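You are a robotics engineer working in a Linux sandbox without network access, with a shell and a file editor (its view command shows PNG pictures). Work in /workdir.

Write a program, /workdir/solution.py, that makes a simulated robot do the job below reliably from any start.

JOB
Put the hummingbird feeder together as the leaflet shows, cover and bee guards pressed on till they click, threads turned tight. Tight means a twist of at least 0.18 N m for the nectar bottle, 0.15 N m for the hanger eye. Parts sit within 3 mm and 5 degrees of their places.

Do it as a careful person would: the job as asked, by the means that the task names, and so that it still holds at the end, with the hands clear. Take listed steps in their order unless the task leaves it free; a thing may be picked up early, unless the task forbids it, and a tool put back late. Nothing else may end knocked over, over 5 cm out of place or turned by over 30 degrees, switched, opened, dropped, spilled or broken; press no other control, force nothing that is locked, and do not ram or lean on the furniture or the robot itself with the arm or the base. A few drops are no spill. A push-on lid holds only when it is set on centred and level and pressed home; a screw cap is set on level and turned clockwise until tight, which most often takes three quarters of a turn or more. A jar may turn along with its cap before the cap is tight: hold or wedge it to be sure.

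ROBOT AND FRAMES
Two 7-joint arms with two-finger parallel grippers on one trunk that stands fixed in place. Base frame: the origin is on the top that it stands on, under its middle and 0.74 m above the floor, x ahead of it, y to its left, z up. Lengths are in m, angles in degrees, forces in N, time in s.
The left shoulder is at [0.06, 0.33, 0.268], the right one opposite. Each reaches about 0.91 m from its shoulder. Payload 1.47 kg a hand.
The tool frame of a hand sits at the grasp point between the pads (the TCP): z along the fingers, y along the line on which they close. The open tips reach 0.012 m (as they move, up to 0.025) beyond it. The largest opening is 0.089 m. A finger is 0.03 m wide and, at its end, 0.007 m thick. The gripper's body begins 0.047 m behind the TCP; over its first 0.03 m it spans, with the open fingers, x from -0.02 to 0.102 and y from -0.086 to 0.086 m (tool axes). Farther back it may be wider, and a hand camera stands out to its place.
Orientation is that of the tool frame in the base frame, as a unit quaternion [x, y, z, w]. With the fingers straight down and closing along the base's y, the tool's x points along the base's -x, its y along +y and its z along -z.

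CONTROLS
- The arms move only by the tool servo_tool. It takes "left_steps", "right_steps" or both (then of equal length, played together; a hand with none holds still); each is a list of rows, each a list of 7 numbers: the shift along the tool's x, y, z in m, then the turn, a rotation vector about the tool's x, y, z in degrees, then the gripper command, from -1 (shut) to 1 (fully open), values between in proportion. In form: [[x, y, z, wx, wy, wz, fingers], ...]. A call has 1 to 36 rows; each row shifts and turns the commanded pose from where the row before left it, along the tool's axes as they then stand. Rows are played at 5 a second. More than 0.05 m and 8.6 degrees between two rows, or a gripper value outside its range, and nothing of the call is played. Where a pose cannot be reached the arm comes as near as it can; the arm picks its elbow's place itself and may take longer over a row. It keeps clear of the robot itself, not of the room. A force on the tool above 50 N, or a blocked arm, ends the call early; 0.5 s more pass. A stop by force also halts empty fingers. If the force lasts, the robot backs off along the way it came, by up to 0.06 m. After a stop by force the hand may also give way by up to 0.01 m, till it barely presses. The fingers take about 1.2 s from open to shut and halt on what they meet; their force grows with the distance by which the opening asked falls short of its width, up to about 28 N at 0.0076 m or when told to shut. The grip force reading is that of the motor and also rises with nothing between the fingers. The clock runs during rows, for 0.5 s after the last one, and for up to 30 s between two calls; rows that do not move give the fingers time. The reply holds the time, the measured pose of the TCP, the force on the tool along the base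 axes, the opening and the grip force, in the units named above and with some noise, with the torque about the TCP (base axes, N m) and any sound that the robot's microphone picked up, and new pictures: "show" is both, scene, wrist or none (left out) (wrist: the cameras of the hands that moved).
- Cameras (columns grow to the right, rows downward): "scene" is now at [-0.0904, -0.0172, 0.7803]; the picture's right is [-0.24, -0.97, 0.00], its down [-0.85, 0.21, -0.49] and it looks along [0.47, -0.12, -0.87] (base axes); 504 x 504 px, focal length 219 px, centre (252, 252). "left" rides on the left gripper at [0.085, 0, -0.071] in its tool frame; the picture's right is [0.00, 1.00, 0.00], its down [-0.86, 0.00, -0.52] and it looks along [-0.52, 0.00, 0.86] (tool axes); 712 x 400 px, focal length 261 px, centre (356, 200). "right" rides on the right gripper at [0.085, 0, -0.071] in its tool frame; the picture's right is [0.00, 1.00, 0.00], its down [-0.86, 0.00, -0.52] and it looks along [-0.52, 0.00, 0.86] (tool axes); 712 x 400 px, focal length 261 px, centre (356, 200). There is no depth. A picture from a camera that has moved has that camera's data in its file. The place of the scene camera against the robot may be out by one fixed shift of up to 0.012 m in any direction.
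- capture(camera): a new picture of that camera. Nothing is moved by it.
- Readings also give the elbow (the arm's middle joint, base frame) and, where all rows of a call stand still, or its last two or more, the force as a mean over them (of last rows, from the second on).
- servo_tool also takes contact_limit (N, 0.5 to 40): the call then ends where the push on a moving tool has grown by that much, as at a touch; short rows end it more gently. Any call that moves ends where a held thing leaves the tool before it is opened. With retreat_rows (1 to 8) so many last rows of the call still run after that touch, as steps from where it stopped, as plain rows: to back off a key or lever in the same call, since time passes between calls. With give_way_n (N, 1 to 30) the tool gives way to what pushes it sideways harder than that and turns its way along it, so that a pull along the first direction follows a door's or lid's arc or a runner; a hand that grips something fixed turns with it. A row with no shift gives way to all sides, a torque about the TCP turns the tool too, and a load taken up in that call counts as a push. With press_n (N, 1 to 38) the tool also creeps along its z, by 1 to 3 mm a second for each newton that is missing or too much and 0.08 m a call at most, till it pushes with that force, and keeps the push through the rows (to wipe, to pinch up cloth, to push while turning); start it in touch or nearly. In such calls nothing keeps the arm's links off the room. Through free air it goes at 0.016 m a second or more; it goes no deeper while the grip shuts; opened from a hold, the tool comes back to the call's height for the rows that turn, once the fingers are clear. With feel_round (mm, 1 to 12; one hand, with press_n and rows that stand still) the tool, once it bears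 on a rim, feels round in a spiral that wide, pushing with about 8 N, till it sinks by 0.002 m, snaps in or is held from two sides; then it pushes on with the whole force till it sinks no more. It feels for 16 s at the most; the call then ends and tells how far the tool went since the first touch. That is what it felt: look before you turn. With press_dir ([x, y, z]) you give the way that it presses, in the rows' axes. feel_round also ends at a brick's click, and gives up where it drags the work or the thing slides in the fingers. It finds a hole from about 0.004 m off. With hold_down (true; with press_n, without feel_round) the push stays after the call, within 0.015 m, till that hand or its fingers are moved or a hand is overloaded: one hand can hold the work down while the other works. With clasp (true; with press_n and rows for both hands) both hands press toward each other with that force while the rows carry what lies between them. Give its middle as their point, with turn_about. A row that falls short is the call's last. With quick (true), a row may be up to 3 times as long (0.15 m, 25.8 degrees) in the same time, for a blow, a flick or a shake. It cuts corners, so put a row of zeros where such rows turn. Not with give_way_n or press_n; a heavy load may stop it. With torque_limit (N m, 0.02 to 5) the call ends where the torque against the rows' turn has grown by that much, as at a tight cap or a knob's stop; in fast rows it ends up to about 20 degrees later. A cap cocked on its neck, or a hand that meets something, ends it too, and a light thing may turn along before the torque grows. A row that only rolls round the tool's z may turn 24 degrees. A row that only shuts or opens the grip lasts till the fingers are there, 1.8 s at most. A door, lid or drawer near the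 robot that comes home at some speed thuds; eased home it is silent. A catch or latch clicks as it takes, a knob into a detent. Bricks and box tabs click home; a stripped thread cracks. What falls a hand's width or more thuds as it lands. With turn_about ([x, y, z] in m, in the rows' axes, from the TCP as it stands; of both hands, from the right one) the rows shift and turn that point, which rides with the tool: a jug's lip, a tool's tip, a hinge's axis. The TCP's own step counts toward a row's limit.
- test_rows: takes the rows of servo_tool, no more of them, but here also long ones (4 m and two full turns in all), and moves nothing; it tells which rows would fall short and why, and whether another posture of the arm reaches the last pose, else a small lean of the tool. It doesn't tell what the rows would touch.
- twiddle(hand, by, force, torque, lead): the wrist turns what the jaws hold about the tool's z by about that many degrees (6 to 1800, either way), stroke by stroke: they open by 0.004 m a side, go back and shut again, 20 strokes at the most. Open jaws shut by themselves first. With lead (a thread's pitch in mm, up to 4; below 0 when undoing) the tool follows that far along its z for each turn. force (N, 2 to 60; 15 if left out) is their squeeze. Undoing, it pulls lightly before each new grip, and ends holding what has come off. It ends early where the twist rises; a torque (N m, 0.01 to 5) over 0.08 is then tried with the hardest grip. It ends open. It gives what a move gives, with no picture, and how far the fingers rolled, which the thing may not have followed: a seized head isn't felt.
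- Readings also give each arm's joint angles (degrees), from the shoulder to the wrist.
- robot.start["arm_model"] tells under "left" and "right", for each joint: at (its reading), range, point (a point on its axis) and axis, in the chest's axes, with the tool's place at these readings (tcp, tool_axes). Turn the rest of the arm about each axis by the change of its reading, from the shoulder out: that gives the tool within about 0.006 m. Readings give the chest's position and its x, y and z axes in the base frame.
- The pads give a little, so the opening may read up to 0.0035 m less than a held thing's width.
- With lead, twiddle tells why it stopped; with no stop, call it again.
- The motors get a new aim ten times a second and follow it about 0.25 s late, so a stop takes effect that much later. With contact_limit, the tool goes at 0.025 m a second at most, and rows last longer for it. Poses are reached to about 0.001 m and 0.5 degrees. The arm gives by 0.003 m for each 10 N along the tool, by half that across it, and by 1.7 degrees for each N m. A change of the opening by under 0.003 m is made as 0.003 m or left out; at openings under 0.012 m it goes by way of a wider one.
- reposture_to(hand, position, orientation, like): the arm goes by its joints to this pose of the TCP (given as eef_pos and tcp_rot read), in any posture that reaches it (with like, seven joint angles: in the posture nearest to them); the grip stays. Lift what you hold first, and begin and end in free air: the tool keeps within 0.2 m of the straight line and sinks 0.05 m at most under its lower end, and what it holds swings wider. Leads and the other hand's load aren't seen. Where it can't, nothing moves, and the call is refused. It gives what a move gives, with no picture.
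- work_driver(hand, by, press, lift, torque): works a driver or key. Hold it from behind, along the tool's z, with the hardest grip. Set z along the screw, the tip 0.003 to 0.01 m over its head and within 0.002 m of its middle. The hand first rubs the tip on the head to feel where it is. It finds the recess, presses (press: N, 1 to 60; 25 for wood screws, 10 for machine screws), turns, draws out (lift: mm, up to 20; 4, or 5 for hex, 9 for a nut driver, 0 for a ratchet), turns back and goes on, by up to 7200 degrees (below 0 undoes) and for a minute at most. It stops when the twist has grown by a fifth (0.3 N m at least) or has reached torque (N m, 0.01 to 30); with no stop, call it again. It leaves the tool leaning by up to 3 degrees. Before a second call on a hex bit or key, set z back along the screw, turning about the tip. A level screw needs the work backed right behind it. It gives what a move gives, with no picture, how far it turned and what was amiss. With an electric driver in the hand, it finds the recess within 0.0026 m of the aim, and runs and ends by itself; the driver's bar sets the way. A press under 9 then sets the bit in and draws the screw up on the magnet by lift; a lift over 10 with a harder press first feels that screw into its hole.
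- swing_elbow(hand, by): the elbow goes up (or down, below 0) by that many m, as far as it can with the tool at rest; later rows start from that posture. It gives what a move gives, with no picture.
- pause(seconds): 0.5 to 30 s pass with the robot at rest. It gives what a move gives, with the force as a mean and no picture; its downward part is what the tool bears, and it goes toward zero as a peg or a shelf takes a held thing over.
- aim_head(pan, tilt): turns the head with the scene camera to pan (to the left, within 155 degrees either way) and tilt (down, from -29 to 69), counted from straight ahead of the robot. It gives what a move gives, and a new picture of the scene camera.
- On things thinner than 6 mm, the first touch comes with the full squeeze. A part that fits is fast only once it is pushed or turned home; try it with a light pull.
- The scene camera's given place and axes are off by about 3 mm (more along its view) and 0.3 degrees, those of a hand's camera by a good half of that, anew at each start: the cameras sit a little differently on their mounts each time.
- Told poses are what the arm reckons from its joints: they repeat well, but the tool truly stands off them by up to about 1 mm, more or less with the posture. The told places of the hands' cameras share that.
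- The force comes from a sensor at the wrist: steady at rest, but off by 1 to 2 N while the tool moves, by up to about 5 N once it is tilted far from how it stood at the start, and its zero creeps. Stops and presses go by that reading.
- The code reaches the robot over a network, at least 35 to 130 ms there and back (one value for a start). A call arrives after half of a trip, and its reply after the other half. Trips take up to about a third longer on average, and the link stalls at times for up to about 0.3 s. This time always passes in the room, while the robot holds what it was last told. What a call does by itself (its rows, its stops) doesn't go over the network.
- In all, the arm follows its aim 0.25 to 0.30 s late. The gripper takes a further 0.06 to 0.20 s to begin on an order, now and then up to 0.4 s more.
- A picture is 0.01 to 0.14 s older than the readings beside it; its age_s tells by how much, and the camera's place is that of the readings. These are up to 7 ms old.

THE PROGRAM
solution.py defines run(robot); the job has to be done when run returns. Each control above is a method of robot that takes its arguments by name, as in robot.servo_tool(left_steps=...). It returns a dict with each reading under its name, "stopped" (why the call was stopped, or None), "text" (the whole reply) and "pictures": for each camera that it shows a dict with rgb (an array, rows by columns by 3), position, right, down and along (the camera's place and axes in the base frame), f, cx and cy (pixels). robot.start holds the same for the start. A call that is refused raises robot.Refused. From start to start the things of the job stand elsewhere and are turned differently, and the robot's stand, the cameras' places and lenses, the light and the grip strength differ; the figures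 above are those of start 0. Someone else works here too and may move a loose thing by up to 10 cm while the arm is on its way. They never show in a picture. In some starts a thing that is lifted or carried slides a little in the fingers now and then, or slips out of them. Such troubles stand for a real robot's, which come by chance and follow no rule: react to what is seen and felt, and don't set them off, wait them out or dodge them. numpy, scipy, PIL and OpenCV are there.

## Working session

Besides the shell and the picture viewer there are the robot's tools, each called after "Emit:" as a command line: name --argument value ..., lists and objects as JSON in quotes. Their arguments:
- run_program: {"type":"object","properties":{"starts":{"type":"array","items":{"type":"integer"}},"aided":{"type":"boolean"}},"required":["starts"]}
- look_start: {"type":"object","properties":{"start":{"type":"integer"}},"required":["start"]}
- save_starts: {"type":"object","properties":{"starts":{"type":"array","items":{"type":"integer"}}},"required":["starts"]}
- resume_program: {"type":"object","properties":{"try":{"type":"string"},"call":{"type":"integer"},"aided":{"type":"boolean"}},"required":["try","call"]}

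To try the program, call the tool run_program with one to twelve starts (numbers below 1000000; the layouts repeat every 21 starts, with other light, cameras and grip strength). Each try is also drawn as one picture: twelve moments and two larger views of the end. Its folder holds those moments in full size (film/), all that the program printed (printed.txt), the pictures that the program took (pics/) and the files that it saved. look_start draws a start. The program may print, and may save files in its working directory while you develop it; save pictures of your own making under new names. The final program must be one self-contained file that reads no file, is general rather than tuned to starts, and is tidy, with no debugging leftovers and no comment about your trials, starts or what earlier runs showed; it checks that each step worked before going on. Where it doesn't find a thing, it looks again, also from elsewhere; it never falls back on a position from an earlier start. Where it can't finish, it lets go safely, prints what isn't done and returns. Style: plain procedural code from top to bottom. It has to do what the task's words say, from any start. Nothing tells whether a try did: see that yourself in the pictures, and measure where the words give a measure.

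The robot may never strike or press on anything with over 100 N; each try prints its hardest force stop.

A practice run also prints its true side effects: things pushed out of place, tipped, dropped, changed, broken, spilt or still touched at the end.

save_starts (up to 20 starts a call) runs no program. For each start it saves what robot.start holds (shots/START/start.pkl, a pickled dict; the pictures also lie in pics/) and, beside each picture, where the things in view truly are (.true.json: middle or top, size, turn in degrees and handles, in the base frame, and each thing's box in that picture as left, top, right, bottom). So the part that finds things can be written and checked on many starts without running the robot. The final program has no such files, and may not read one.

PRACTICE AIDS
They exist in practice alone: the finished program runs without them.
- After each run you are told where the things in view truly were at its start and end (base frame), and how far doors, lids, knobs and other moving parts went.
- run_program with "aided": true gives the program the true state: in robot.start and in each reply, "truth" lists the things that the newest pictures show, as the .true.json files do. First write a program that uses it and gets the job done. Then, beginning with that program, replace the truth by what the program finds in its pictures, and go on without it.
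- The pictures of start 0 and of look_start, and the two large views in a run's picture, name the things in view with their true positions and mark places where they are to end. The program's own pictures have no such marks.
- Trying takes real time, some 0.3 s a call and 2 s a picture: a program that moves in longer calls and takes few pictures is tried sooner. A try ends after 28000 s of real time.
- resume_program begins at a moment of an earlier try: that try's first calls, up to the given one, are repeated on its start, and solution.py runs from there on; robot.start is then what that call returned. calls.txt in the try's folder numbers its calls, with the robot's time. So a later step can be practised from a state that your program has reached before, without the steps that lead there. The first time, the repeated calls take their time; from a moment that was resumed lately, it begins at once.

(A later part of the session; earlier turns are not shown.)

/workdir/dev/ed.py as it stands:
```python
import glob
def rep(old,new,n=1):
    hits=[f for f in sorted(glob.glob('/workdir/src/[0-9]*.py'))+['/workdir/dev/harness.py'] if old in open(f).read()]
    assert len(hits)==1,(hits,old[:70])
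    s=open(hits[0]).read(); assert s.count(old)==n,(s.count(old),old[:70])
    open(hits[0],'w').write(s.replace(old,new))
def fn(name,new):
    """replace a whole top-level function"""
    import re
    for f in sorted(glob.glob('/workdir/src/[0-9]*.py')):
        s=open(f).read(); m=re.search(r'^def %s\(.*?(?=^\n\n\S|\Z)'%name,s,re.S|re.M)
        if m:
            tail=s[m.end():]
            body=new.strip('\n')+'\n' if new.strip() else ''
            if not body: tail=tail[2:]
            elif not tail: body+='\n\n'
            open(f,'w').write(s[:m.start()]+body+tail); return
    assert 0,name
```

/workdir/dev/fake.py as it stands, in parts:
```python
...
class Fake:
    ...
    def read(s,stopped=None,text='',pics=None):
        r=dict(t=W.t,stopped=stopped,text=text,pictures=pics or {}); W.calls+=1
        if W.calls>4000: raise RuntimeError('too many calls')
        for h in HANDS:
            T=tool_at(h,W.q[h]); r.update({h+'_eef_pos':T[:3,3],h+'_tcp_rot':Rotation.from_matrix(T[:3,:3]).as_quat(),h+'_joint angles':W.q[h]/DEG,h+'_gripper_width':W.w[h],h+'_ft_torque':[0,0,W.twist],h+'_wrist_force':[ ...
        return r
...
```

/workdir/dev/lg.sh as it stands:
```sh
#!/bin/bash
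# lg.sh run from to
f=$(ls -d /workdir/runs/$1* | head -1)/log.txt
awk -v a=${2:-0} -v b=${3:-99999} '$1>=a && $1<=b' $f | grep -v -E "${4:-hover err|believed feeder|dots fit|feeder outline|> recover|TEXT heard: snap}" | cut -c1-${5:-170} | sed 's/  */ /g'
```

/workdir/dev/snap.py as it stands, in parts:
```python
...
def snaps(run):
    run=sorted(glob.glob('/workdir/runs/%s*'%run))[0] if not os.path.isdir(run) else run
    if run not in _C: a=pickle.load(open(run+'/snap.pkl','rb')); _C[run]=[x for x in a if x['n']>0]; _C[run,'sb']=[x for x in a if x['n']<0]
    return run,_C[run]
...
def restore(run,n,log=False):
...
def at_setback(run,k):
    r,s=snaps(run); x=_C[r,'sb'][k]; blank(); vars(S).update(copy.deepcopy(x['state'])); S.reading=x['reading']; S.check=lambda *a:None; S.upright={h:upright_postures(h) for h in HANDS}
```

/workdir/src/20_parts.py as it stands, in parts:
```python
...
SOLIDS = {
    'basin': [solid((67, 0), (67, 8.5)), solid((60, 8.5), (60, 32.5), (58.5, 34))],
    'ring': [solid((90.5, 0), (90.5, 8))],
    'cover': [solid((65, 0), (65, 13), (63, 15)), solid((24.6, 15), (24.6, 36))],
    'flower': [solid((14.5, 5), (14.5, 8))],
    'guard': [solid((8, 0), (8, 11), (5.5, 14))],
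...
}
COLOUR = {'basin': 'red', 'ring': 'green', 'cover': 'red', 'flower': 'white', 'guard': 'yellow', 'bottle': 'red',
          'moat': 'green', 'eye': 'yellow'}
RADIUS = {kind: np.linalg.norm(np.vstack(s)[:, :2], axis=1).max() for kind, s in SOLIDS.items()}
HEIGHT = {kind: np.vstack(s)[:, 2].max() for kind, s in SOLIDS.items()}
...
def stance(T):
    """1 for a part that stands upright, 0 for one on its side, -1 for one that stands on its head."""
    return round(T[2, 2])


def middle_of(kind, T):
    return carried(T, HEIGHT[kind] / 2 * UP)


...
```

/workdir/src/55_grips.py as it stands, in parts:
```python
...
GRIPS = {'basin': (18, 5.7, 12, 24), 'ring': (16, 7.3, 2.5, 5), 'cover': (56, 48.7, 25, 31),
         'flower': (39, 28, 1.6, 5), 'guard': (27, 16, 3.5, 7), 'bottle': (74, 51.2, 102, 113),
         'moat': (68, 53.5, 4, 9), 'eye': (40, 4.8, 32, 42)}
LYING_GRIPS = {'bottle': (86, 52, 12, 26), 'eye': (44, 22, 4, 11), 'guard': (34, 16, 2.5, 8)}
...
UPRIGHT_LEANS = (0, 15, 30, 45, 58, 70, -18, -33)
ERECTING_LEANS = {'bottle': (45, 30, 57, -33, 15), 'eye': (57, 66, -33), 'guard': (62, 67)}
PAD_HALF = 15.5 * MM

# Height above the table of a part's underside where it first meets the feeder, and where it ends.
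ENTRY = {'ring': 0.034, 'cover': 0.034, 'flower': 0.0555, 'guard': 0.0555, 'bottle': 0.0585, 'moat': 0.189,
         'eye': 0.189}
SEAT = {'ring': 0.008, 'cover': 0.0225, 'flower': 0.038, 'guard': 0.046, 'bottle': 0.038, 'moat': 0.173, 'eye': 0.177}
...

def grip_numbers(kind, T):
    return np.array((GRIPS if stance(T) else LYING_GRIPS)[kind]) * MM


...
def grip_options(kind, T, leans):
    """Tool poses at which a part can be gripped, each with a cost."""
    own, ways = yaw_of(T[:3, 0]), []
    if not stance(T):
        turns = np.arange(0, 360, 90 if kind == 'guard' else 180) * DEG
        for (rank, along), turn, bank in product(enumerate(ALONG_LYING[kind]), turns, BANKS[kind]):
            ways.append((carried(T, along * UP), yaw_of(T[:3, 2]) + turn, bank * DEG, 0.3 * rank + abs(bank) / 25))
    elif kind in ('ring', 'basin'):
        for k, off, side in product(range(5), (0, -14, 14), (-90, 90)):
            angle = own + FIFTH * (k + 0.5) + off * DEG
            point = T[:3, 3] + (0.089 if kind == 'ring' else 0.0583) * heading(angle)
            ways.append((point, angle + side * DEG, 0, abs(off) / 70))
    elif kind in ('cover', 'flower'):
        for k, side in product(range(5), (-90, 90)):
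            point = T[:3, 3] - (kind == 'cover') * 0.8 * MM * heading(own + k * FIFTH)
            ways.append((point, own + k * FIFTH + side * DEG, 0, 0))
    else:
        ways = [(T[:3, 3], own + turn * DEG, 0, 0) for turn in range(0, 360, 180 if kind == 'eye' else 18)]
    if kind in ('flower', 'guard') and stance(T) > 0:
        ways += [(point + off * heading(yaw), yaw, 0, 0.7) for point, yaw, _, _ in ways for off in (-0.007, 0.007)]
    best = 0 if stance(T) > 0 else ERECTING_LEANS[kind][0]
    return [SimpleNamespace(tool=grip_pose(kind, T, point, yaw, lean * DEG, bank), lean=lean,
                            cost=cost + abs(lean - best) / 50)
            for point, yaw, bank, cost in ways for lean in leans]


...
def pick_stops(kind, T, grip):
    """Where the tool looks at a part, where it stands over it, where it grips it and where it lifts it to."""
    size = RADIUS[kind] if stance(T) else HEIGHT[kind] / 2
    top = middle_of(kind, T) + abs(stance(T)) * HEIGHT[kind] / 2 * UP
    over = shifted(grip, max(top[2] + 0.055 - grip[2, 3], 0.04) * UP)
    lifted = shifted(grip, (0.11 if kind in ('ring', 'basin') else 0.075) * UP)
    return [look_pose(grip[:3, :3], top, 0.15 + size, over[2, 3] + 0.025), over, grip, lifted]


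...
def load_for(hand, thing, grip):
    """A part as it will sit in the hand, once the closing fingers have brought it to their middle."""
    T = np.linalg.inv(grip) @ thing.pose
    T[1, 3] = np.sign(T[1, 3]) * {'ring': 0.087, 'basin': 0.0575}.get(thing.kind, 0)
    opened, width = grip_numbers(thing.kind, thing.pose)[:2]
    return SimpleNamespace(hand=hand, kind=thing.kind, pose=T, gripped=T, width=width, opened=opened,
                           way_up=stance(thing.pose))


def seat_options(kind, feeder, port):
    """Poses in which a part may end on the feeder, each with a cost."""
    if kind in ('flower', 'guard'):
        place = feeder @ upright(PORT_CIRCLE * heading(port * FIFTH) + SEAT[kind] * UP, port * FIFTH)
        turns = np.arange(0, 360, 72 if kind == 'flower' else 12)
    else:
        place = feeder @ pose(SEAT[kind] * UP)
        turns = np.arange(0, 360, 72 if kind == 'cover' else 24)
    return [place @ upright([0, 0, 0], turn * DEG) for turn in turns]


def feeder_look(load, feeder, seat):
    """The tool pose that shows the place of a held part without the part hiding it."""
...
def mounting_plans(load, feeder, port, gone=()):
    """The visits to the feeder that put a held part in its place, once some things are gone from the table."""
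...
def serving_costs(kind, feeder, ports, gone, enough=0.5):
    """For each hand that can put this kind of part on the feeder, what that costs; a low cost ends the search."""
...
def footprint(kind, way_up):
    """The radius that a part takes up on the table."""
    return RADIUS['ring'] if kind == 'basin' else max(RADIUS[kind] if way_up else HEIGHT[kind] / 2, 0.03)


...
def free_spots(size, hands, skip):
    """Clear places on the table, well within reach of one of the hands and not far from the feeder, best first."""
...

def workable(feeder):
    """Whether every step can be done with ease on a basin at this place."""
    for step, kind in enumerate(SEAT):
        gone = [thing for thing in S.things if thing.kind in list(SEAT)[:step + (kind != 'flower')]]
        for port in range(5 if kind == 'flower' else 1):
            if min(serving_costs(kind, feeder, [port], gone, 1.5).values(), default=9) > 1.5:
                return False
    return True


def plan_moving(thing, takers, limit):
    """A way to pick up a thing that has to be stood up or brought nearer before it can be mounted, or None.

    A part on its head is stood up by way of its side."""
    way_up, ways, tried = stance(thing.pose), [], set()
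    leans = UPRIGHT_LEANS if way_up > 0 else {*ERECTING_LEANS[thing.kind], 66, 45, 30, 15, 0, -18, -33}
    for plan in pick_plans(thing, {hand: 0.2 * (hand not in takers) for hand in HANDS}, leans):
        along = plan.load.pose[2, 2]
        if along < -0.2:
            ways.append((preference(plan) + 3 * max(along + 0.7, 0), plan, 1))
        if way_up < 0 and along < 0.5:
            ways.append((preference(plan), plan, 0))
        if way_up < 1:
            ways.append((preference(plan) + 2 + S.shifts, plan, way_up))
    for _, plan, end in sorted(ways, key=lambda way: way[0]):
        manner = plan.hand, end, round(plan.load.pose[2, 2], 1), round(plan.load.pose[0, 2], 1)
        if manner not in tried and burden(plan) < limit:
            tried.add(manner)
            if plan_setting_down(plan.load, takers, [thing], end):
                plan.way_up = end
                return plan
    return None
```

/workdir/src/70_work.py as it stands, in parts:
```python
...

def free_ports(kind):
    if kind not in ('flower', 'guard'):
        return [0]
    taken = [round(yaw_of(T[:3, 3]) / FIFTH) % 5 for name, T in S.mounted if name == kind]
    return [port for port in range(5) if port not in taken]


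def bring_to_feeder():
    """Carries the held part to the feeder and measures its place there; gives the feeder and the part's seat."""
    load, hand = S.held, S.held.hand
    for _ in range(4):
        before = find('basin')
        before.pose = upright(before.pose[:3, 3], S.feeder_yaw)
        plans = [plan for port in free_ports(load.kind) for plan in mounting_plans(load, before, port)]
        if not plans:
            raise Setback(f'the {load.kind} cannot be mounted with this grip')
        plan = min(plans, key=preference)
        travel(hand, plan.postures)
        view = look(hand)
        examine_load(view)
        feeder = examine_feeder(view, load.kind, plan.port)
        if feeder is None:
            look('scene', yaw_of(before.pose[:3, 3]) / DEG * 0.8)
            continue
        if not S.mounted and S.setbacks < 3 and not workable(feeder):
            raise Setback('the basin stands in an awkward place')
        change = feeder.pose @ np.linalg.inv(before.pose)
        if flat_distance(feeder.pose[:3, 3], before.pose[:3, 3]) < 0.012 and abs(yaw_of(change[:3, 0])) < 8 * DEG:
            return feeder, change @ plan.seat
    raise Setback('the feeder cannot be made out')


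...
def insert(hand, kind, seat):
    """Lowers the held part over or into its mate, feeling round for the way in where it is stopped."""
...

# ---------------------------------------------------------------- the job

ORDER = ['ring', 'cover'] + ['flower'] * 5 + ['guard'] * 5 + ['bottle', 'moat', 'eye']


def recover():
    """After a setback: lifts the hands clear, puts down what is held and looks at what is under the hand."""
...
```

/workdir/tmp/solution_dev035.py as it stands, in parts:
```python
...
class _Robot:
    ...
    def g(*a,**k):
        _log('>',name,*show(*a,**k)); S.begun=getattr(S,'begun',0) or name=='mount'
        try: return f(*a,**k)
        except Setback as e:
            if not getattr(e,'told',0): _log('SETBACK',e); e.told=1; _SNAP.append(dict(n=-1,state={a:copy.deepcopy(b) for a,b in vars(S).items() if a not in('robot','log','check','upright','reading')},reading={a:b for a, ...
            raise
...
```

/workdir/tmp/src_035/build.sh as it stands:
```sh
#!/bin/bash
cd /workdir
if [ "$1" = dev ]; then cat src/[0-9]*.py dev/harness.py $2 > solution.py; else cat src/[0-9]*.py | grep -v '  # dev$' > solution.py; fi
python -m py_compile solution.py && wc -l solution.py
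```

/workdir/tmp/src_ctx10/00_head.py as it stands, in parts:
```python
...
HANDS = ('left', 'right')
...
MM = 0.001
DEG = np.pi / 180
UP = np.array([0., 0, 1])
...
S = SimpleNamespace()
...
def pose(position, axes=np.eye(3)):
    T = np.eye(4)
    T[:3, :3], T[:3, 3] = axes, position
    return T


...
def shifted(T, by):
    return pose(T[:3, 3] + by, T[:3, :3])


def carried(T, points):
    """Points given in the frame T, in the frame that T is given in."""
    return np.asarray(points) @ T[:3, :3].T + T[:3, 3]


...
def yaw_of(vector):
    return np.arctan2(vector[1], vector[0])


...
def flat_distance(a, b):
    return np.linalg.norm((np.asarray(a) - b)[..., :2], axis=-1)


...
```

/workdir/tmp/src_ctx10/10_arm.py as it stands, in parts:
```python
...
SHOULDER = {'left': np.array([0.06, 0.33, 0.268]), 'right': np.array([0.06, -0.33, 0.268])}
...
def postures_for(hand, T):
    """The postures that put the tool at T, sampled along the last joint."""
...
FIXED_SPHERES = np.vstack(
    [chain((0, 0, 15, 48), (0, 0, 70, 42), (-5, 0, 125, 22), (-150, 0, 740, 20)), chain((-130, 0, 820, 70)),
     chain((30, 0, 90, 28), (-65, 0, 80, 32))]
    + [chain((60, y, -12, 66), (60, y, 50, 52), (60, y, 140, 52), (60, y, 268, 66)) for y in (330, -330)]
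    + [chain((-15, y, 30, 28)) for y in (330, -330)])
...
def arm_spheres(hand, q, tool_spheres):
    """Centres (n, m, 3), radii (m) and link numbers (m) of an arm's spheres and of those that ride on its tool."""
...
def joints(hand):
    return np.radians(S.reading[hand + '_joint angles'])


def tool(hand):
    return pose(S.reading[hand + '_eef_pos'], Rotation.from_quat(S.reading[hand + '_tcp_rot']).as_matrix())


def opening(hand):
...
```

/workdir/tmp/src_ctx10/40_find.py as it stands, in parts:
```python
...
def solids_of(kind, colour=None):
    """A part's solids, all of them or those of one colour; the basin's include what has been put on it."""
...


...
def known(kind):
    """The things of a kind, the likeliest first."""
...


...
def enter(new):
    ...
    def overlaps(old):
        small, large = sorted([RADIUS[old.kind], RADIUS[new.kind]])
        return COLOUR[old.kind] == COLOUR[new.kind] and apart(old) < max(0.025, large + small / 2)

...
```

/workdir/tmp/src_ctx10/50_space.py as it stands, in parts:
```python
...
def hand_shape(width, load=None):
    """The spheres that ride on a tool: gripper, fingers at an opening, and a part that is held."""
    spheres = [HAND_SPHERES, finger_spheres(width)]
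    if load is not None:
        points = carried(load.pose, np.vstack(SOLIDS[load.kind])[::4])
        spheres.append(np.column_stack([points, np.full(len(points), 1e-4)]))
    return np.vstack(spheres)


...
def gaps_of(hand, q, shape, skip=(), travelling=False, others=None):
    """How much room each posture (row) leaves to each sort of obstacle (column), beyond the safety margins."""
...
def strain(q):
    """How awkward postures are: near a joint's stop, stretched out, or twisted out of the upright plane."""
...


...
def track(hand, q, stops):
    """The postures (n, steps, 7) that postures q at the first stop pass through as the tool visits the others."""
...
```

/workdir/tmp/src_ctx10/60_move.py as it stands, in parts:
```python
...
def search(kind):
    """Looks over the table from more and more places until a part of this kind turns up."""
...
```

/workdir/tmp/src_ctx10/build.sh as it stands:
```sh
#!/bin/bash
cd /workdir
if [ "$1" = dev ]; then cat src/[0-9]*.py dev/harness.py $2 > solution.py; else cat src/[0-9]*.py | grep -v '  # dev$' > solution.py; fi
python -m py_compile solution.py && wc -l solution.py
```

```bash
cd /workdir; dev/lg.sh 044_start184 300 860 'hover err|believed|dots fit|feeder outline|> recover|snap|> mount|examine|> follow|SETBACK' 200 | head -70; echo; dev/lg.sh 044_start187 30 70 'xxxx' 200;  dev/lg.sh 044_start182 50 80 'xxxx' 200
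```

```text
 301.1 c204 p32 INJECT flower [136.7,-209.9,128.3] [7.91,2.64,7.13]
 301.1 c205 p32 WIDTH servo_tool 27.6 0
 308.1 c210 p32 NEW flower [109.,-237.,4.] tilt 0
 308.1 c210 p33 > pick_up flower [0.34,-0.47] right lean 0 cost 2.99 [-22.8,-15.9,0.5,158.7,0.2,37.2,103.5]
 327.8 c223 p34 gripped flower w 27.6 tcp [332.4,-474.3,26.3] F 28.1
 330.0 c225 p34 > put_on flower right
 336.4 c230 p34 REFUSED [73.8,-28.7,-26.8,158.9,96.8,1.7,-30.9] [99.6,-28.8,-38.2,155.5,126.4,-25.4,-67.9]
 353.3 c241 p35 home at 37.7
 357.8 c246 p36 shows flower 0.768
 357.8 c246 p36 > shift flower inf
 357.8 c246 p36 > pick_up flower [0.11,-0.24] left lean -18 cost 2.85 [108.1,21.2,-22.9,121.4,23.4,22.4,157.5]
 391.2 c267 p38 > shift flower inf
 391.2 c267 p38 > pick_up flower [0.11,-0.24] left lean 15 cost 3.22 [73.5,30.1,2.6,98.8,16.4,55.1,-111.]
 406.0 c274 p39 TEXT left hand out of reach, approached as far as the arm can: row 1 (row 1: the arm would meet the robot's body; short by 0.013 m and 0.0 degrees)
 413.8 c279 p40 > shift flower inf
 413.8 c279 p40 > pick_up flower [0.11,-0.24] right lean 45 cost 4.93 [93.5,-18.9,32.7,162.8,-8.5,74.8,159.]
 429.2 c286 p41 TEXT right hand out of reach, approached as far as the arm can: row 1 (row 1: the arm would meet the robot's body; short by 0.011 m and 0.0 degrees)
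 433.4 c289 p42 > shift bottle None
 433.4 c289 p42 > pick_up bottle [0.25,0.18] right lean 45 cost 0.395 [46.2,31.9,5.,99.1,43.1,70.7,-129.]
 464.6 c306 p43 gripped bottle w 51.9 tcp [182.2,211.3,38.7] F 27.0
 466.8 c308 p43 > set_down (left right) (0)
 487.1 c319 p44 > shift flower inf
 487.1 c319 p44 > pick_up flower [0.11,-0.24] right lean 58 cost 4.43 [-139.9,33.,-86.7,153.9,7.,80.1,144.]
 506.8 c328 p44 NEW bottle [201.,-667.,26.] tilt 90
 506.8 c329 p45 TEXT right hand out of reach, approached as far as the arm can: row 1 (row 1: the arm would meet the robot's body; short by 0.009 m and 0.0 degrees)
 510.9 c332 p46 > shift bottle None
 510.9 c332 p46 > pick_up bottle [0.15,-0.73] right lean 45 cost 0.799 [-32.1,-4.3,3.2,148.6,-51.6,61.1,139.5]
 535.0 c345 p47 gripped bottle w 50.8 tcp [227.7,-638.,38.7] F 27.7
 537.1 c347 p47 > set_down (left right) (1)
 555.9 c358 p48 > shift flower inf
 555.9 c358 p48 > pick_up flower [0.11,-0.24] right lean 15 cost 4.76 [116.,-33.9,-67.7,157.7,154.4,-49.9,70.5]
 573.8 c369 p48 NEW bottle [175.,150.,76.] tilt 0
 573.8 c370 p49 TEXT right hand out of reach, approached as far as the arm can: row 1 (row 1: the arm would meet the robot's body; short by 0.013 m and 0.0 degrees)
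 580.6 c375 p50 > shift flower inf
 580.6 c375 p50 > pick_up flower [0.11,-0.24] left lean 15 cost 3.25 [74.1,30.1,2.,98.9,16.8,55.1,-111.]
 609.4 c393 p51 TEXT left hand out of reach, approached as far as the arm can: row 1 (row 1: the arm would meet the robot's body; short by 0.013 m and 0.0 degrees)
 616.8 c398 p52 > shift flower inf
 616.8 c398 p52 > pick_up flower [0.11,-0.24] left lean 15 cost 3.24 [74.,30.1,2.1,98.8,16.8,55.1,-111.]
 624.6 c403 p53 TEXT left hand out of reach, approached as far as the arm can: row 1 (row 1: the arm would meet the robot's body; short by 0.013 m and 0.0 degrees)
 632.4 c408 p54 > shift flower inf
 632.4 c408 p54 > pick_up flower [0.11,-0.24] right lean 45 cost 4.93 [93.6,-19.,32.6,162.8,-8.5,74.8,159.]
 644.8 c415 p55 TEXT right hand out of reach, approached as far as the arm can: row 1 (row 1: the arm would meet the robot's body; short by 0.013 m and 0.0 degrees)
 648.5 c418 p56 > shift flower inf
 648.5 c418 p56 > pick_up flower [0.11,-0.24] right lean 58 cost 4.84 [-140.,33.,-86.7,153.9,7.,80.1,144.]
 675.8 c434 p57 TEXT right hand out of reach, approached as far as the arm can: row 1 (row 1: the arm would meet the robot's body; short by 0.009 m and 0.0 degrees)
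 680.0 c437 p58 > shift flower inf
 680.0 c437 p58 > pick_up flower [0.11,-0.24] right lean 15 cost 4.77 [115.9,-33.9,-67.7,157.7,154.3,-50.,70.5]
 713.9 c457 p59 TEXT right hand out of reach, approached as far as the arm can: row 1 (row 1: the arm would meet the robot's body; short by 0.014 m and 0.0 degrees)
 720.2 c462 p60 > shift flower inf
 720.2 c462 p60 > pick_up flower [0.11,-0.24] left lean 15 cost 3.26 [74.1,30.1,1.9,98.8,16.9,55.1,-111.]
 744.0 c477 p61 TEXT left hand out of reach, approached as far as the arm can: row 1 (row 1: the arm would meet the robot's body; short by 0.013 m and 0.0 degrees)
 751.6 c482 p62 > shift flower inf
 751.6 c482 p62 > pick_up flower [0.11,-0.24] right lean 58 cost 4.81 [-140.5,33.1,-86.4,153.6,7.2,80.3,144.]
 773.0 c494 p63 TEXT right hand out of reach, approached as far as the arm can: row 1 (row 1: the arm would meet the robot's body; short by 0.008 m and 0.0 degrees)
 777.3 c497 p64 > shift flower inf
 777.3 c497 p64 > pick_up flower [0.11,-0.24] right lean 15 cost 4.77 [116.3,-34.1,-67.9,157.7,154.1,-50.1,70.5]
 809.4 c519 p65 TEXT right hand out of reach, approached as far as the arm can: row 1 (row 1: the arm would meet the robot's body; short by 0.014 m and 0.0 degrees)
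 816.2 c524 p66 > shift flower inf
 816.2 c524 p66 > pick_up flower [0.11,-0.24] right lean 58 cost 4.8 [-140.5,33.1,-86.4,153.6,7.1,80.2,144.]
 840.9 c541 p67 TEXT right hand out of reach, approached as far as the arm can: row 1 (row 1: the arm would meet the robot's body; short by 0.008 m and 0.0 degrees)
 845.4 c544 p68 > shift flower inf
 845.4 c544 p68 > pick_up flower [0.11,-0.24] right lean 58 cost 4.41 [-140.2,33.,-86.7,153.9,6.9,80.1,144.]
 852.5 c549 p69 TEXT right hand out of reach, approached as far as the arm can: row 1 (row 1: the arm would meet the robot's body; short by 0.008 m and 0.0 degrees)
 856.3 c551 p69 END cpu 138.8

 32.1 c27 p11 > follow right 1 [28.,-14.5,0.,91.6,0.,102.9,90.]
 37.9 c32 p13 > mount ring ========= ((ba 38 -11) (ri 51 -29) (fl 57 -12) (fl 65 -20) (gu 43 6) (gu 46 -2) (fl 53 -5) (gu 15 -2) (bo 21 33) (gu 38 19) (gu 41 14) (fl 75 -27) (co 26 3) (mo 59 -39) (ey
 37.9 c32 p13 > pick_up ring [0.51,-0.29] right lean 0 cost 0.549 [10.3,1.,-5.7,127.6,0.1,51.4,58.5]
 44.6 c33 p13 > follow right 1 [10.3,1.,-5.7,127.6,0.1,51.4,58.5]
 48.0 c37 p14 examine ring (([509.1,-293.4] 0.119 0.342) ([492.8,-277.4] 1 0.573))
 50.2 c40 p15 examine ring (([492.3,-277.8] 1 0.563) ([492.3,-277.8] 1 0.563))
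 55.9 c43 p15 gripped ring w 6.8 tcp [548.7,-208.5,27.2] F 27.9
 59.1 c47 p16 true-believed load (tool axes) [-0.09,0.03,-1.76] tilt 0
 59.1 c47 p16 > put_on ring right
 59.1 c47 p16 SETBACK the ring cannot be mounted with this grip
 59.1 c47 p16 > recover
 61.7 c49 p16 END cpu 8.4
 50.2 c37 p14 examine ring (([569.3,-300.2] 1 0.582) ([569.3,-300.2] 1 0.582))
 56.0 c40 p14 gripped ring w 0 tcp [482.2,-281.4,27.2] F 22.9
 57.2 c41 p14 SETBACK the grip on the ring is 0 mm wide
 57.2 c41 p14 > recover
 62.0 c46 p14 NEW ring [541.,-381.,6.] tilt 0
 62.0 c46 p15 > mount ring ========= ((ba 40 -20) (fl 67 -42) (gu 38 19) (ey 48 9) (gu 66 -6) (fl 46 -8) (mo 69 -16) (fl 63 -48) (gu 23 20) (gu 30 12) (bo 14 12) (co 25 -12) (fl 71 -34) (fl 60 -12) (
 62.0 c46 p15 > pick_up ring [0.55,-0.37] right lean 0 cost 0.809 [-7.6,8.9,2.8,117.7,-0.5,53.4,85.5]
 63.6 c47 p15 > follow right 1 [-7.6,8.9,2.8,117.7,-0.5,53.4,85.5]
 65.8 c50 p16 examine ring (([540.9,-381.6] 1 0.578) ([540.9,-381.6] 1 0.578))
 68.0 c53 p17 examine ring (([540.4,-381.5] 1 0.583) ([540.4,-381.5] 1 0.582))
 73.8 c56 p17 gripped ring w 6.9 tcp [453.6,-361.7,26.9] F 28.3
 77.2 c60 p18 true-believed load (tool axes) [0.17,0.35,-1.09] tilt 0
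 77.2 c60 p18 > put_on ring right
 77.2 c60 p18 SETBACK the ring cannot be mounted with this grip
 77.2 c60 p18 > recover
 77.2 c60 p18 END cpu 8.92
```

```bash
cd /workdir; cat > tmp/t_body.py <<'EOF'
import os; os.chdir('/workdir/dev')
exec(open('/workdir/dev/snap.py').read())
import re
at_setback('044_start187',0)
ld=S.held; f=known('basin')[0]
print(np.round(ld.pose,3), len(list(mounting_plans(ld,f,0))), [(t.kind,np.round(t.pose[:2,3],2)) for t in S.things if t.kind in('ring','basin','moat')])
ld2=copy.copy(ld); ld2.pose=ld.gripped; print(np.round(ld.gripped,3),len(list(mounting_plans(ld2,f,0))))
seen=set()
for f in sorted(glob.glob('/workdir/runs/*/calls.pkl')):
    C=pickle.load(open(f,'rb'))
    for n,k,r in C:
        if "meet the robot's body" in r.get('text',''):
            h='left' if 'left_steps' in k else 'right'; S.reading=r; q=joints(h)
            key=(f,h,tuple(np.round(q/0.15).astype(int)))
            if key in seen: continue
            seen.add(key)
            c,rad,link=arm_spheres(h,q,hand_shape(opening(h))); c=c[0]
            d=np.linalg.norm(c[:,None]-FIXED_SPHERES[:,:3],axis=-1)-rad[:,None]-FIXED_SPHERES[:,3]
            own=flat_distance(FIXED_SPHERES[:,:2],SHOULDER[h][:2])<0.1
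            d[np.ix_(link<=3,own)]=9; d[link==0]=9
            i,j=np.unravel_index(d.argmin(),d.shape); T=tool(h)
            print(f[14:26],h[0],'w',round(opening(h)*1000),'tcp',np.round(T[:3,3]*1000).astype(int),'gap',round(d.min()*1000),'link',link[i],'sph(tool)',np.round((c[i]-T[:3,3])@T[:3,:3]*1000).astype(int),'fixed',np.round(FIXED_SPHERES[j]*1000).astype(int),re.search(r'short by ([\d.]+)',r['text']).group(1))
EOF
python tmp/t_body.py
```

```text
[[ 0.374 -0.927 -0.    -0.   ]
 [-0.927 -0.374  0.     0.087]
 [-0.     0.    -1.     0.027]
 [ 0.     0.     0.     1.   ]] 0 [('basin', array([ 0.38, -0.11])), ('moat', array([ 0.59, -0.39]))]
[[ 0.374 -0.927 -0.    -0.   ]
 [-0.927 -0.374  0.     0.087]
 [-0.     0.    -1.     0.027]
 [ 0.     0.     0.     1.   ]] 0
022_start105 l w 39 tcp [ 142 -213   87] gap 22 link 7 sph(tool) [   0   31 -163] fixed [  60 -330  268   66] 0.012
023_start109 r w 89 tcp [203 262  96] gap 22 link 7 sph(tool) [  0 -63 -55] fixed [ 60 330 183  57] 0.008
023_start109 r w 89 tcp [212 273  96] gap 24 link 7 sph(tool) [  0 -63 -56] fixed [ 60 330 140  52] 0.01
023_start109 r w 27 tcp [206 286  76] gap 34 link 7 sph(tool) [   0  -32 -163] fixed [ 60 330 268  66] 0.011
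023_start115 r w 49 tcp [ 72 -35 438] gap 49 link 5 sph(tool) [   0    0 -252] fixed [-14   0 163  22] 0.005
024_start11/ r w 54 tcp [  84 -190  103] gap 21 link 5 sph(tool) [  55  -54 -247] fixed [  60 -330  268   66] 0.0
024_start3/c r w 54 tcp [ 99  57 104] gap -14 link 5 sph(tool) [ -15  -36 -249] fixed [-50   0 317  21] 0.0
024_start3/c r w 28 tcp [ 317 -348  102] gap 15 link 5 sph(tool) [  74  -25 -247] fixed [  60 -330  268   66] 0.0
024_start3/c r w 28 tcp [  65 -202  102] gap -3 link 7 sph(tool) [   0  -32 -163] fixed [  60 -330  268   66] 0.0
025_start3/c r w 89 tcp [ -47 -214   92] gap 21 link 7 sph(tool) [  0  63 -56] fixed [  60 -330  140   52] 0.014
025_start3/c r w 89 tcp [ 152 -477   89] gap 15 link 7 sph(tool) [ 83   0 -76] fixed [  60 -330  183   57] 0.015
025_start3/c r w 89 tcp [ 211 -294   92] gap 19 link 7 sph(tool) [  0  63 -56] fixed [  60 -330  140   52] 0.008
025_start3/c r w 89 tcp [ -24 -201  108] gap 15 link 7 sph(tool) [  0  63 -56] fixed [  60 -330  183   57] 0.003
025_start3/c r w 39 tcp [ -31 -207   82] gap 33 link 7 sph(tool) [   0   32 -163] fixed [  60 -330  268   66] 0.022
027_start126 l w 39 tcp [ 159 -230   69] gap 27 link 7 sph(tool) [   0  -32 -163] fixed [  60 -330  225   61] 0.004
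027_start126 l w 89 tcp [ 160 -231  107] gap 11 link 7 sph(tool) [  0 -63 -56] fixed [  60 -330  183   57] 0.003
027_start126 l w 40 tcp [ 143 -212   88] gap 23 link 7 sph(tool) [   0   32 -163] fixed [  60 -330  268   66] 0.013
027_start129 r w 89 tcp [  63 -176  100] gap 18 link 7 sph(tool) [  0  63 -56] fixed [  60 -330  140   52] 0.018
034_start142 l w 39 tcp [ 186 -275   44] gap 25 link 7 sph(tool) [   0   32 -163] fixed [  60 -330  225   61] 0.004
034_start142 l w 39 tcp [ 188 -263   81] gap 25 link 7 sph(tool) [   0   32 -164] fixed [  60 -330  268   66] 0.008
034_start142 r w 44 tcp [104 186  88] gap 31 link 7 sph(tool) [  0  47 -44] fixed [ 60 330 140  52] 0.01
034_start142 r w 89 tcp [102 182  92] gap 13 link 7 sph(tool) [  0  63 -56] fixed [ 60 330 140  52] 0.007
034_start142 l w 89 tcp [-29 104 100] gap -3 link 7 sph(tool) [  0  63 -56] fixed [-10   0 144  22] 0.007
035_start144 r w 86 tcp [177 259  83] gap 27 link 7 sph(tool) [  0 -62 -55] fixed [ 60 330 140  52] 0.007
035_start149 r w 27 tcp [-21 220  85] gap 22 link 3 sph(tool) [  29  201 -364] fixed [-78   0 432  21] 0.023
043_start170 r w 27 tcp [-21 219  84] gap 22 link 3 sph(tool) [  28  201 -364] fixed [-78   0 432  21] 0.023
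044_start184 l w 38 tcp [ 144 -235   89] gap 12 link 7 sph(tool) [ 83   0 -76] fixed [  60 -330  183   57] 0.013
044_start184 r w 39 tcp [  62 -208   87] gap 35 link 7 sph(tool) [ 83   0 -76] fixed [  60 -330  225   61] 0.011
044_start184 r w 39 tcp [  63 -208   84] gap 35 link 7 sph(tool) [11 23 20] fixed [  60 -330   95   52] 0.009
044_start184 r w 39 tcp [ 144 -236   89] gap 11 link 7 sph(tool) [ 83   0 -76] fixed [  60 -330  183   57] 0.013
044_start184 r w 39 tcp [  62 -208   84] gap 35 link 7 sph(tool) [11 23 20] fixed [  60 -330   95   52] 0.009
```

```bash
cd /workdir; cat > tmp/t_ring.py <<'EOF'
import os; os.chdir('/workdir/dev')
exec(open('/workdir/dev/snap.py').read())
for run,k in (('044_start187',0),('044_start182',1)):
  at_setback(run,k)
  ld=S.held; f=known('basin')[0]; print(f.pose[:3,3],S.leaflet[:3,3])
  for seat in seat_options('ring',f.pose,0):
    end=seat@np.linalg.inv(ld.pose); look_=feeder_look(ld,f,seat)[0]
    stops=[look_,shifted(end,(ENTRY['ring']-SEAT['ring']+0.03)*UP),end]
    fam=postures_for(ld.hand,stops[0]); fam=fam[np.argsort(strain(fam))][:1]
    if not len(fam): print('none'); continue
    w=track(ld.hand,fam,stops)[0]; g=gaps_of(ld.hand,w,hand_shape(ld.opened,ld),[f])
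    print(round(yaw_of(end[:3,0])/DEG),np.round(strain(w).max(),1),np.round(g.min(0)*1000).astype(int), np.round(w[[0,-1],6]/DEG))
EOF
python tmp/t_ring.py
```

```text
[ 0.381 -0.106  0.   ] [ 0.405 -0.497  0.   ]
-68 0.0 [ 56  55  31   0 105 109 102] [113.  98.]
-44 0.0 [ 40  22  31   0  79 169  76] [84. 80.]
-20 0.0 [ 39 -15  31   0  95 195  92] [52. 63.]
4 0.1 [ 54  -9  31   0 150 192 144] [22. 44.]
28 0.1 [ 77  38  31   0 220 191 165] [-6. 24.]
52 0.1 [ 94  55  31  -4 249 192 158] [-30.  -2.]
76 0.0 [ 94  57  31  -5 224 184 129] [-52. -30.]
100 0.3 [ 81  66  31   0 168 191 108] [-74. -64.]
124 0.1 [ 73  60  31   0 181 189  99] [-94. -88.]
148 0.0 [ 80  35  31   0 193 195 106] [-114. -118.]
172 0.1 [ 93  53  31 -13 184 195 127] [-134. -148.]
-164 inf [110  52  31 -34 203 193 155] [-153. -174.]
-140 1.6 [ 41  32  31 -34 220 162 194] [-154. -165.]
-116 0.4 [ 98  56  31 -21 187 106 195] [154. 154.]
-92 0.1 [ 79  58  31  -8 164  82 163] [139. 117.]
[ 0.402 -0.203  0.   ] [ 0.39  -0.525  0.   ]
-76 0.4 [ 53  38  31 -17 157 191  78] [100.  96.]
-52 0.4 [ 51  24  31 -17 160 192  82] [81. 72.]
-28 0.1 [ 70  26  31 -12 192 191 100] [60. 40.]
-4 0.1 [ 74  42  31   0 216 192 128] [39. 12.]
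20 0.1 [ 53  43  31   0 213 168 149] [ 15. -15.]
44 0.1 [ 29  44  31   0 150 136 130] [-12. -39.]
68 0.1 [ 14  42  31   0  88 152  86] [-42. -58.]
92 0.0 [ 15   8  31   0  53 191  48] [-75. -75.]
116 0.0 [ 31 -30  31   0  68 191  64] [-105.  -93.]
140 0.1 [ 59 -40  31   0 124 191 122] [-134. -110.]
164 0.1 [ 73  -9  31   0 191 191 172] [-154. -135.]
-172 inf [122  39  31   0 150 100 171] [154. 167.]
-148 inf [ 95  41  31   0 178 193 144] [157. 184.]
-124 0.8 [ 88  41  31   0 130 151 109] [139. 135.]
-100 0.3 [ 63  40  31 -17 163 191  91] [120. 123.]
```

```bash
cd /workdir; cat > tmp/t_ring.py <<'EOF'
import os; os.chdir('/workdir/dev')
exec(open('/workdir/dev/snap.py').read())
for run,k in (('044_start187',0),('044_start182',1)):
  at_setback(run,k)
  ld=S.held; f=known('basin')[0]; print(f.pose[:3,3],S.leaflet[:3,3])
  print([(t.kind,np.round(t.pose[:3,3]*1000).tolist(),round(t.trust,1),t.misses) for t in S.things if flat_distance(t.pose[:3,3],f.pose[:3,3])<0.17])
  r,s=snaps(run)
  for x in s[12:]:
      print(x['n'],x['cam'],[(t.kind,np.round(t.pose[:2,3]*1000).tolist(),round(t.trust,1)) for t in x['state']['things'] if flat_distance(t.pose[:3,3],f.pose[:3,3])<0.11])
EOF
python tmp/t_ring.py
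```

```text
[ 0.381 -0.106  0.   ] [ 0.405 -0.497  0.   ]
[('basin', [381.0, -106.0, 0.0], np.float64(587.5), 0), ('bottle', [425.0, -175.0, 0.0], np.float64(285.9), 0), ('guard', [463.0, -14.0, 0.0], np.float64(444.7), 0), ('flower', [531.0, -48.0, 0.0], np.float64(594.4), 0)]
13 scene []
14 right [('basin', [381.0, -106.0], np.float64(587.5))]
15 right [('basin', [381.0, -106.0], np.float64(587.5)), ('bottle', [425.0, -175.0], np.float64(285.9))]
16 right [('basin', [381.0, -106.0], np.float64(587.5)), ('bottle', [425.0, -175.0], np.float64(285.9))]
[ 0.402 -0.203  0.   ] [ 0.39  -0.525  0.   ]
[('basin', [402.0, -203.0, 0.0], np.float64(599.2), 0), ('flower', [461.0, -75.0, 0.0], np.float64(569.7), 0), ('guard', [514.0, -163.0, 0.0], np.float64(684.7), 0), ('bottle', [373.0, -240.0, 26.0], np.float64(200.5), 0)]
13 scene []
14 right [('basin', [402.0, -203.0], np.float64(599.2))]
15 right [('basin', [402.0, -203.0], np.float64(599.2))]
16 right [('basin', [402.0, -203.0], np.float64(599.2))]
17 right [('basin', [402.0, -203.0], np.float64(599.2)), ('bottle', [373.0, -240.0], np.float64(200.5))]
18 right [('basin', [402.0, -203.0], np.float64(599.2)), ('bottle', [373.0, -240.0], np.float64(200.5))]
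```

```bash
cd /workdir; cat > tmp/ed3.py <<'EOF'
import sys; sys.path.insert(0,'dev')
from ed import *
rep("max(0.025, large + small / 2)","max(0.025, large + min(small, 0.03))")
rep("points = carried(load.pose, np.vstack(SOLIDS[load.kind])[::4])","points = carried(load.pose, np.vstack(solids_of(load.kind))[::4])")
fn('grip_numbers','''
def handle_of(kind):
    """The part by which a thing is gripped, and how much higher than on the table: the feeder's is what is fast on it."""
    fast = [(name, HANDLE_RISE[name]) for name, _ in S.mounted if name in HANDLE_RISE]
    return fast[-1] if kind == 'basin' and fast else (kind, 0)


def grip_numbers(kind, T):
    handle, rise = handle_of(kind)
    return np.array((GRIPS if stance(T) else LYING_GRIPS)[handle]) * MM + [0, 0, rise, rise]
''')
rep("PAD_HALF = 15.5 * MM\n","HANDLE_RISE = {'cover': 0.024, 'bottle': 0.032}\nPAD_HALF = 15.5 * MM\n")
rep("    own, ways = yaw_of(T[:3, 0]), []\n","    own, handle, ways = yaw_of(T[:3, 0]), handle_of(kind)[0], []\n")
rep("    elif kind in ('ring', 'basin'):\n        for k, off","    elif handle in ('ring', 'basin'):\n        for k, off")
rep("    elif kind in ('cover', 'flower'):\n","    elif handle in ('cover', 'flower'):\n")
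rep("(kind == 'cover') * 0.8 * MM","(handle == 'cover') * 0.8 * MM")
rep('''    size = RADIUS[kind] if stance(T) else HEIGHT[kind] / 2
    top = middle_of(kind, T) + abs(stance(T)) * HEIGHT[kind] / 2 * UP
''','''    handle, rise = handle_of(kind)
    size = 0.015 if rise else RADIUS[kind] if stance(T) else HEIGHT[kind] / 2
    top = middle_of(handle, T) + (rise + abs(stance(T)) * HEIGHT[handle] / 2) * UP
''')
rep("{'ring': 0.087, 'basin': 0.0575}.get(thing.kind, 0)","{'ring': 0.087, 'basin': 0.0575}.get(handle_of(thing.kind)[0], 0)")
rep('''    leans = UPRIGHT_LEANS if way_up > 0 else {*ERECTING_LEANS[thing.kind], 66, 45, 30, 15, 0, -18, -33}
''','''    leans = UPRIGHT_LEANS if way_up > 0 else {*ERECTING_LEANS[thing.kind], 66, 45, 30, 15, 0, -18, -33}
    leans = [0] if handle_of(thing.kind)[1] else leans
''')
fn('workable','''
def workable(feeder):
    """Whether every step that is left can be done with ease on a basin at this place."""
    for kind in dict.fromkeys(ORDER[len(S.mounted):]):
        gone = [thing for thing in S.things if thing.kind in ORDER[:ORDER.index(kind) + (kind != 'flower')]]
        for port in free_ports(kind):
            if min(serving_costs(kind, feeder, [port], gone, 1.5).values(), default=9) > 1.5:
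                return False
    return True
''')
rep("ORDER = ['ring', 'cover'] + ['flower'] * 5 + ['guard'] * 5 + ['bottle', 'moat', 'eye']\n\n\n","")
rep("# ---------------------------------------------------------------- the job\n\n","# ---------------------------------------------------------------- the job\n\n")
rep("COLOUR = {'basin'","ORDER = ['ring', 'cover'] + ['flower'] * 5 + ['guard'] * 5 + ['bottle', 'moat', 'eye']\nCOLOUR = {'basin'")
s=open('src/70_work.py').read(); i=s.index('def free_ports'); j=s.index('def bring_to_feeder'); fp=s[i:j]; open('src/70_work.py','w').write(s[:i]+s[j:])
rep("def seat_options(",fp+"def seat_options(")
EOF
python tmp/ed3.py; src/build.sh dev; cat > tmp/t_place.py <<'EOF'
import os; os.chdir('/workdir/dev')
exec(open('/workdir/dev/snap.py').read())
import time,sys
for run in sys.argv[1:]:
  r,s=snaps(run)
  for want in (2,8,13):
    xs=[x for x in s if len(x['state']['mounted'])==want and x['state']['held'] is None]
    if not xs: continue
    restore(run,xs[0]['n']); f=known('basin')[0]; t=time.time()
    S.seen&=flat_distance(S.cells,f.pose[:3,3])>0.10
    sp=free_spots(footprint('basin',1),HANDS,[f]); p=plan_moving(f,HANDS,np.inf); t1=time.time()-t; p2=p or plan_moving(f,[],np.inf)
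    print(run,want,np.round(f.pose[:2,3],2),len(sp),p and (p.hand,round(float(p.cost),1)),bool(p2),round(t1,1),flush=True)
EOF
(python tmp/t_place.py 043_start16{5,6,7,8,9} 043_start170 > tmp/a.txt 2>&1 &  python tmp/t_place.py 043_start17{1,2,3,4,5,6} > tmp/b.txt 2>&1; wait); cat tmp/a.txt tmp/b.txt
```

```text
2388 solution.py
043_start165 2 [ 0.39 -0.11] 14 ('right', 0.0) True 0.5
043_start165 8 [ 0.39 -0.11] 14 ('right', 0.0) True 0.4
043_start165 13 [ 0.39 -0.11] 14 ('left', 0.0) True 0.5
043_start166 2 [ 0.38 -0.11] 14 ('right', 0.0) True 0.5
043_start167 2 [ 0.32 -0.17] 14 ('left', 0.0) True 0.8
043_start167 8 [ 0.32 -0.16] 14 ('right', 0.0) True 0.5
043_start167 13 [ 0.32 -0.16] 14 ('right', 0.0) True 0.5
043_start168 2 [ 0.51 -0.17] 14 ('right', 0.0) True 0.6
043_start168 8 [ 0.51 -0.17] 14 ('right', 0.0) True 0.4
043_start168 13 [ 0.51 -0.17] 14 ('right', 0.0) True 0.4
043_start169 2 [ 0.31 -0.16] 14 ('left', 0.0) True 0.6
043_start169 8 [ 0.32 -0.17] 14 ('right', 0.0) True 0.4
043_start169 13 [ 0.31 -0.16] 14 ('right', 0.0) True 0.4
043_start170 2 [0.35 0.04] 12 ('right', 0.0) True 1.4
043_start170 8 [0.35 0.04] 14 ('left', 0.0) True 0.6
043_start171 2 [ 0.5 -0.6] 14 ('right', 0.0) True 0.7
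043_start171 8 [ 0.5 -0.6] 14 ('right', 0.0) True 0.6
043_start171 13 [ 0.5 -0.6] 14 ('right', 0.0) True 0.4
043_start172 2 [ 0.32 -0.09] 14 ('left', 0.0) True 0.7
043_start172 8 [ 0.32 -0.09] 14 ('right', 0.0) True 0.5
043_start172 13 [ 0.32 -0.09] 14 ('right', 0.0) True 0.5
043_start173 2 [ 0.56 -0.05] 14 ('right', 0.0) True 0.5
043_start173 8 [ 0.56 -0.05] 14 ('right', 0.0) True 0.4
043_start173 13 [ 0.56 -0.05] 14 ('left', 0.0) True 0.5
043_start174 2 [ 0.33 -0.18] 11 ('right', 0.0) True 0.5
043_start174 8 [ 0.33 -0.18] 14 ('right', 0.0) True 0.5
043_start174 13 [ 0.33 -0.18] 14 ('left', 0.0) True 0.4
043_start175 2 [ 0.33 -0.12] 14 ('left', 0.0) True 0.8
043_start175 8 [ 0.33 -0.11] 14 ('right', 0.0) True 0.5
043_start175 13 [ 0.33 -0.12] 14 ('right', 0.0) True 0.5
043_start176 2 [0.44 0.15] 14 ('right', 0.0) True 0.8
043_start176 8 [0.44 0.15] 14 ('right', 0.0) True 0.8
043_start176 13 [0.44 0.15] 14 ('left', 0.0) True 0.5
```

```bash
cd /workdir; grep -h "> pick_up" runs/0{34,35,43}_*/log.txt | awk '{for(i=1;i<=NF;i++) if($i=="cost") c=$(i+1); if(c>3.2) print $6,$7,$8,$9,$10,c}' | sort -k6 -n | tail -30; grep -n "def way_tester" -A26 src/50_space.py | head -5
```

```text
eye [0.07,0.18] left lean -33 3.28
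eye [0.07,0.17] left lean 66 3.37
guard [0.07,0.03] right lean -33 3.54
guard [0.07,0.03] right lean -33 3.55
160:def way_tester(hand, ends, headroom=None):
161-    """A function that tells how far the even motion between two postures is free, and whether all of it is.
162-
163-    The wrist has to stay off the first joint's axis. With a headroom, the tool has to stay over the table and may
164-    rise only by so much above the higher end. Near the two ends of a journey the way may be as tight as it is there."""
```

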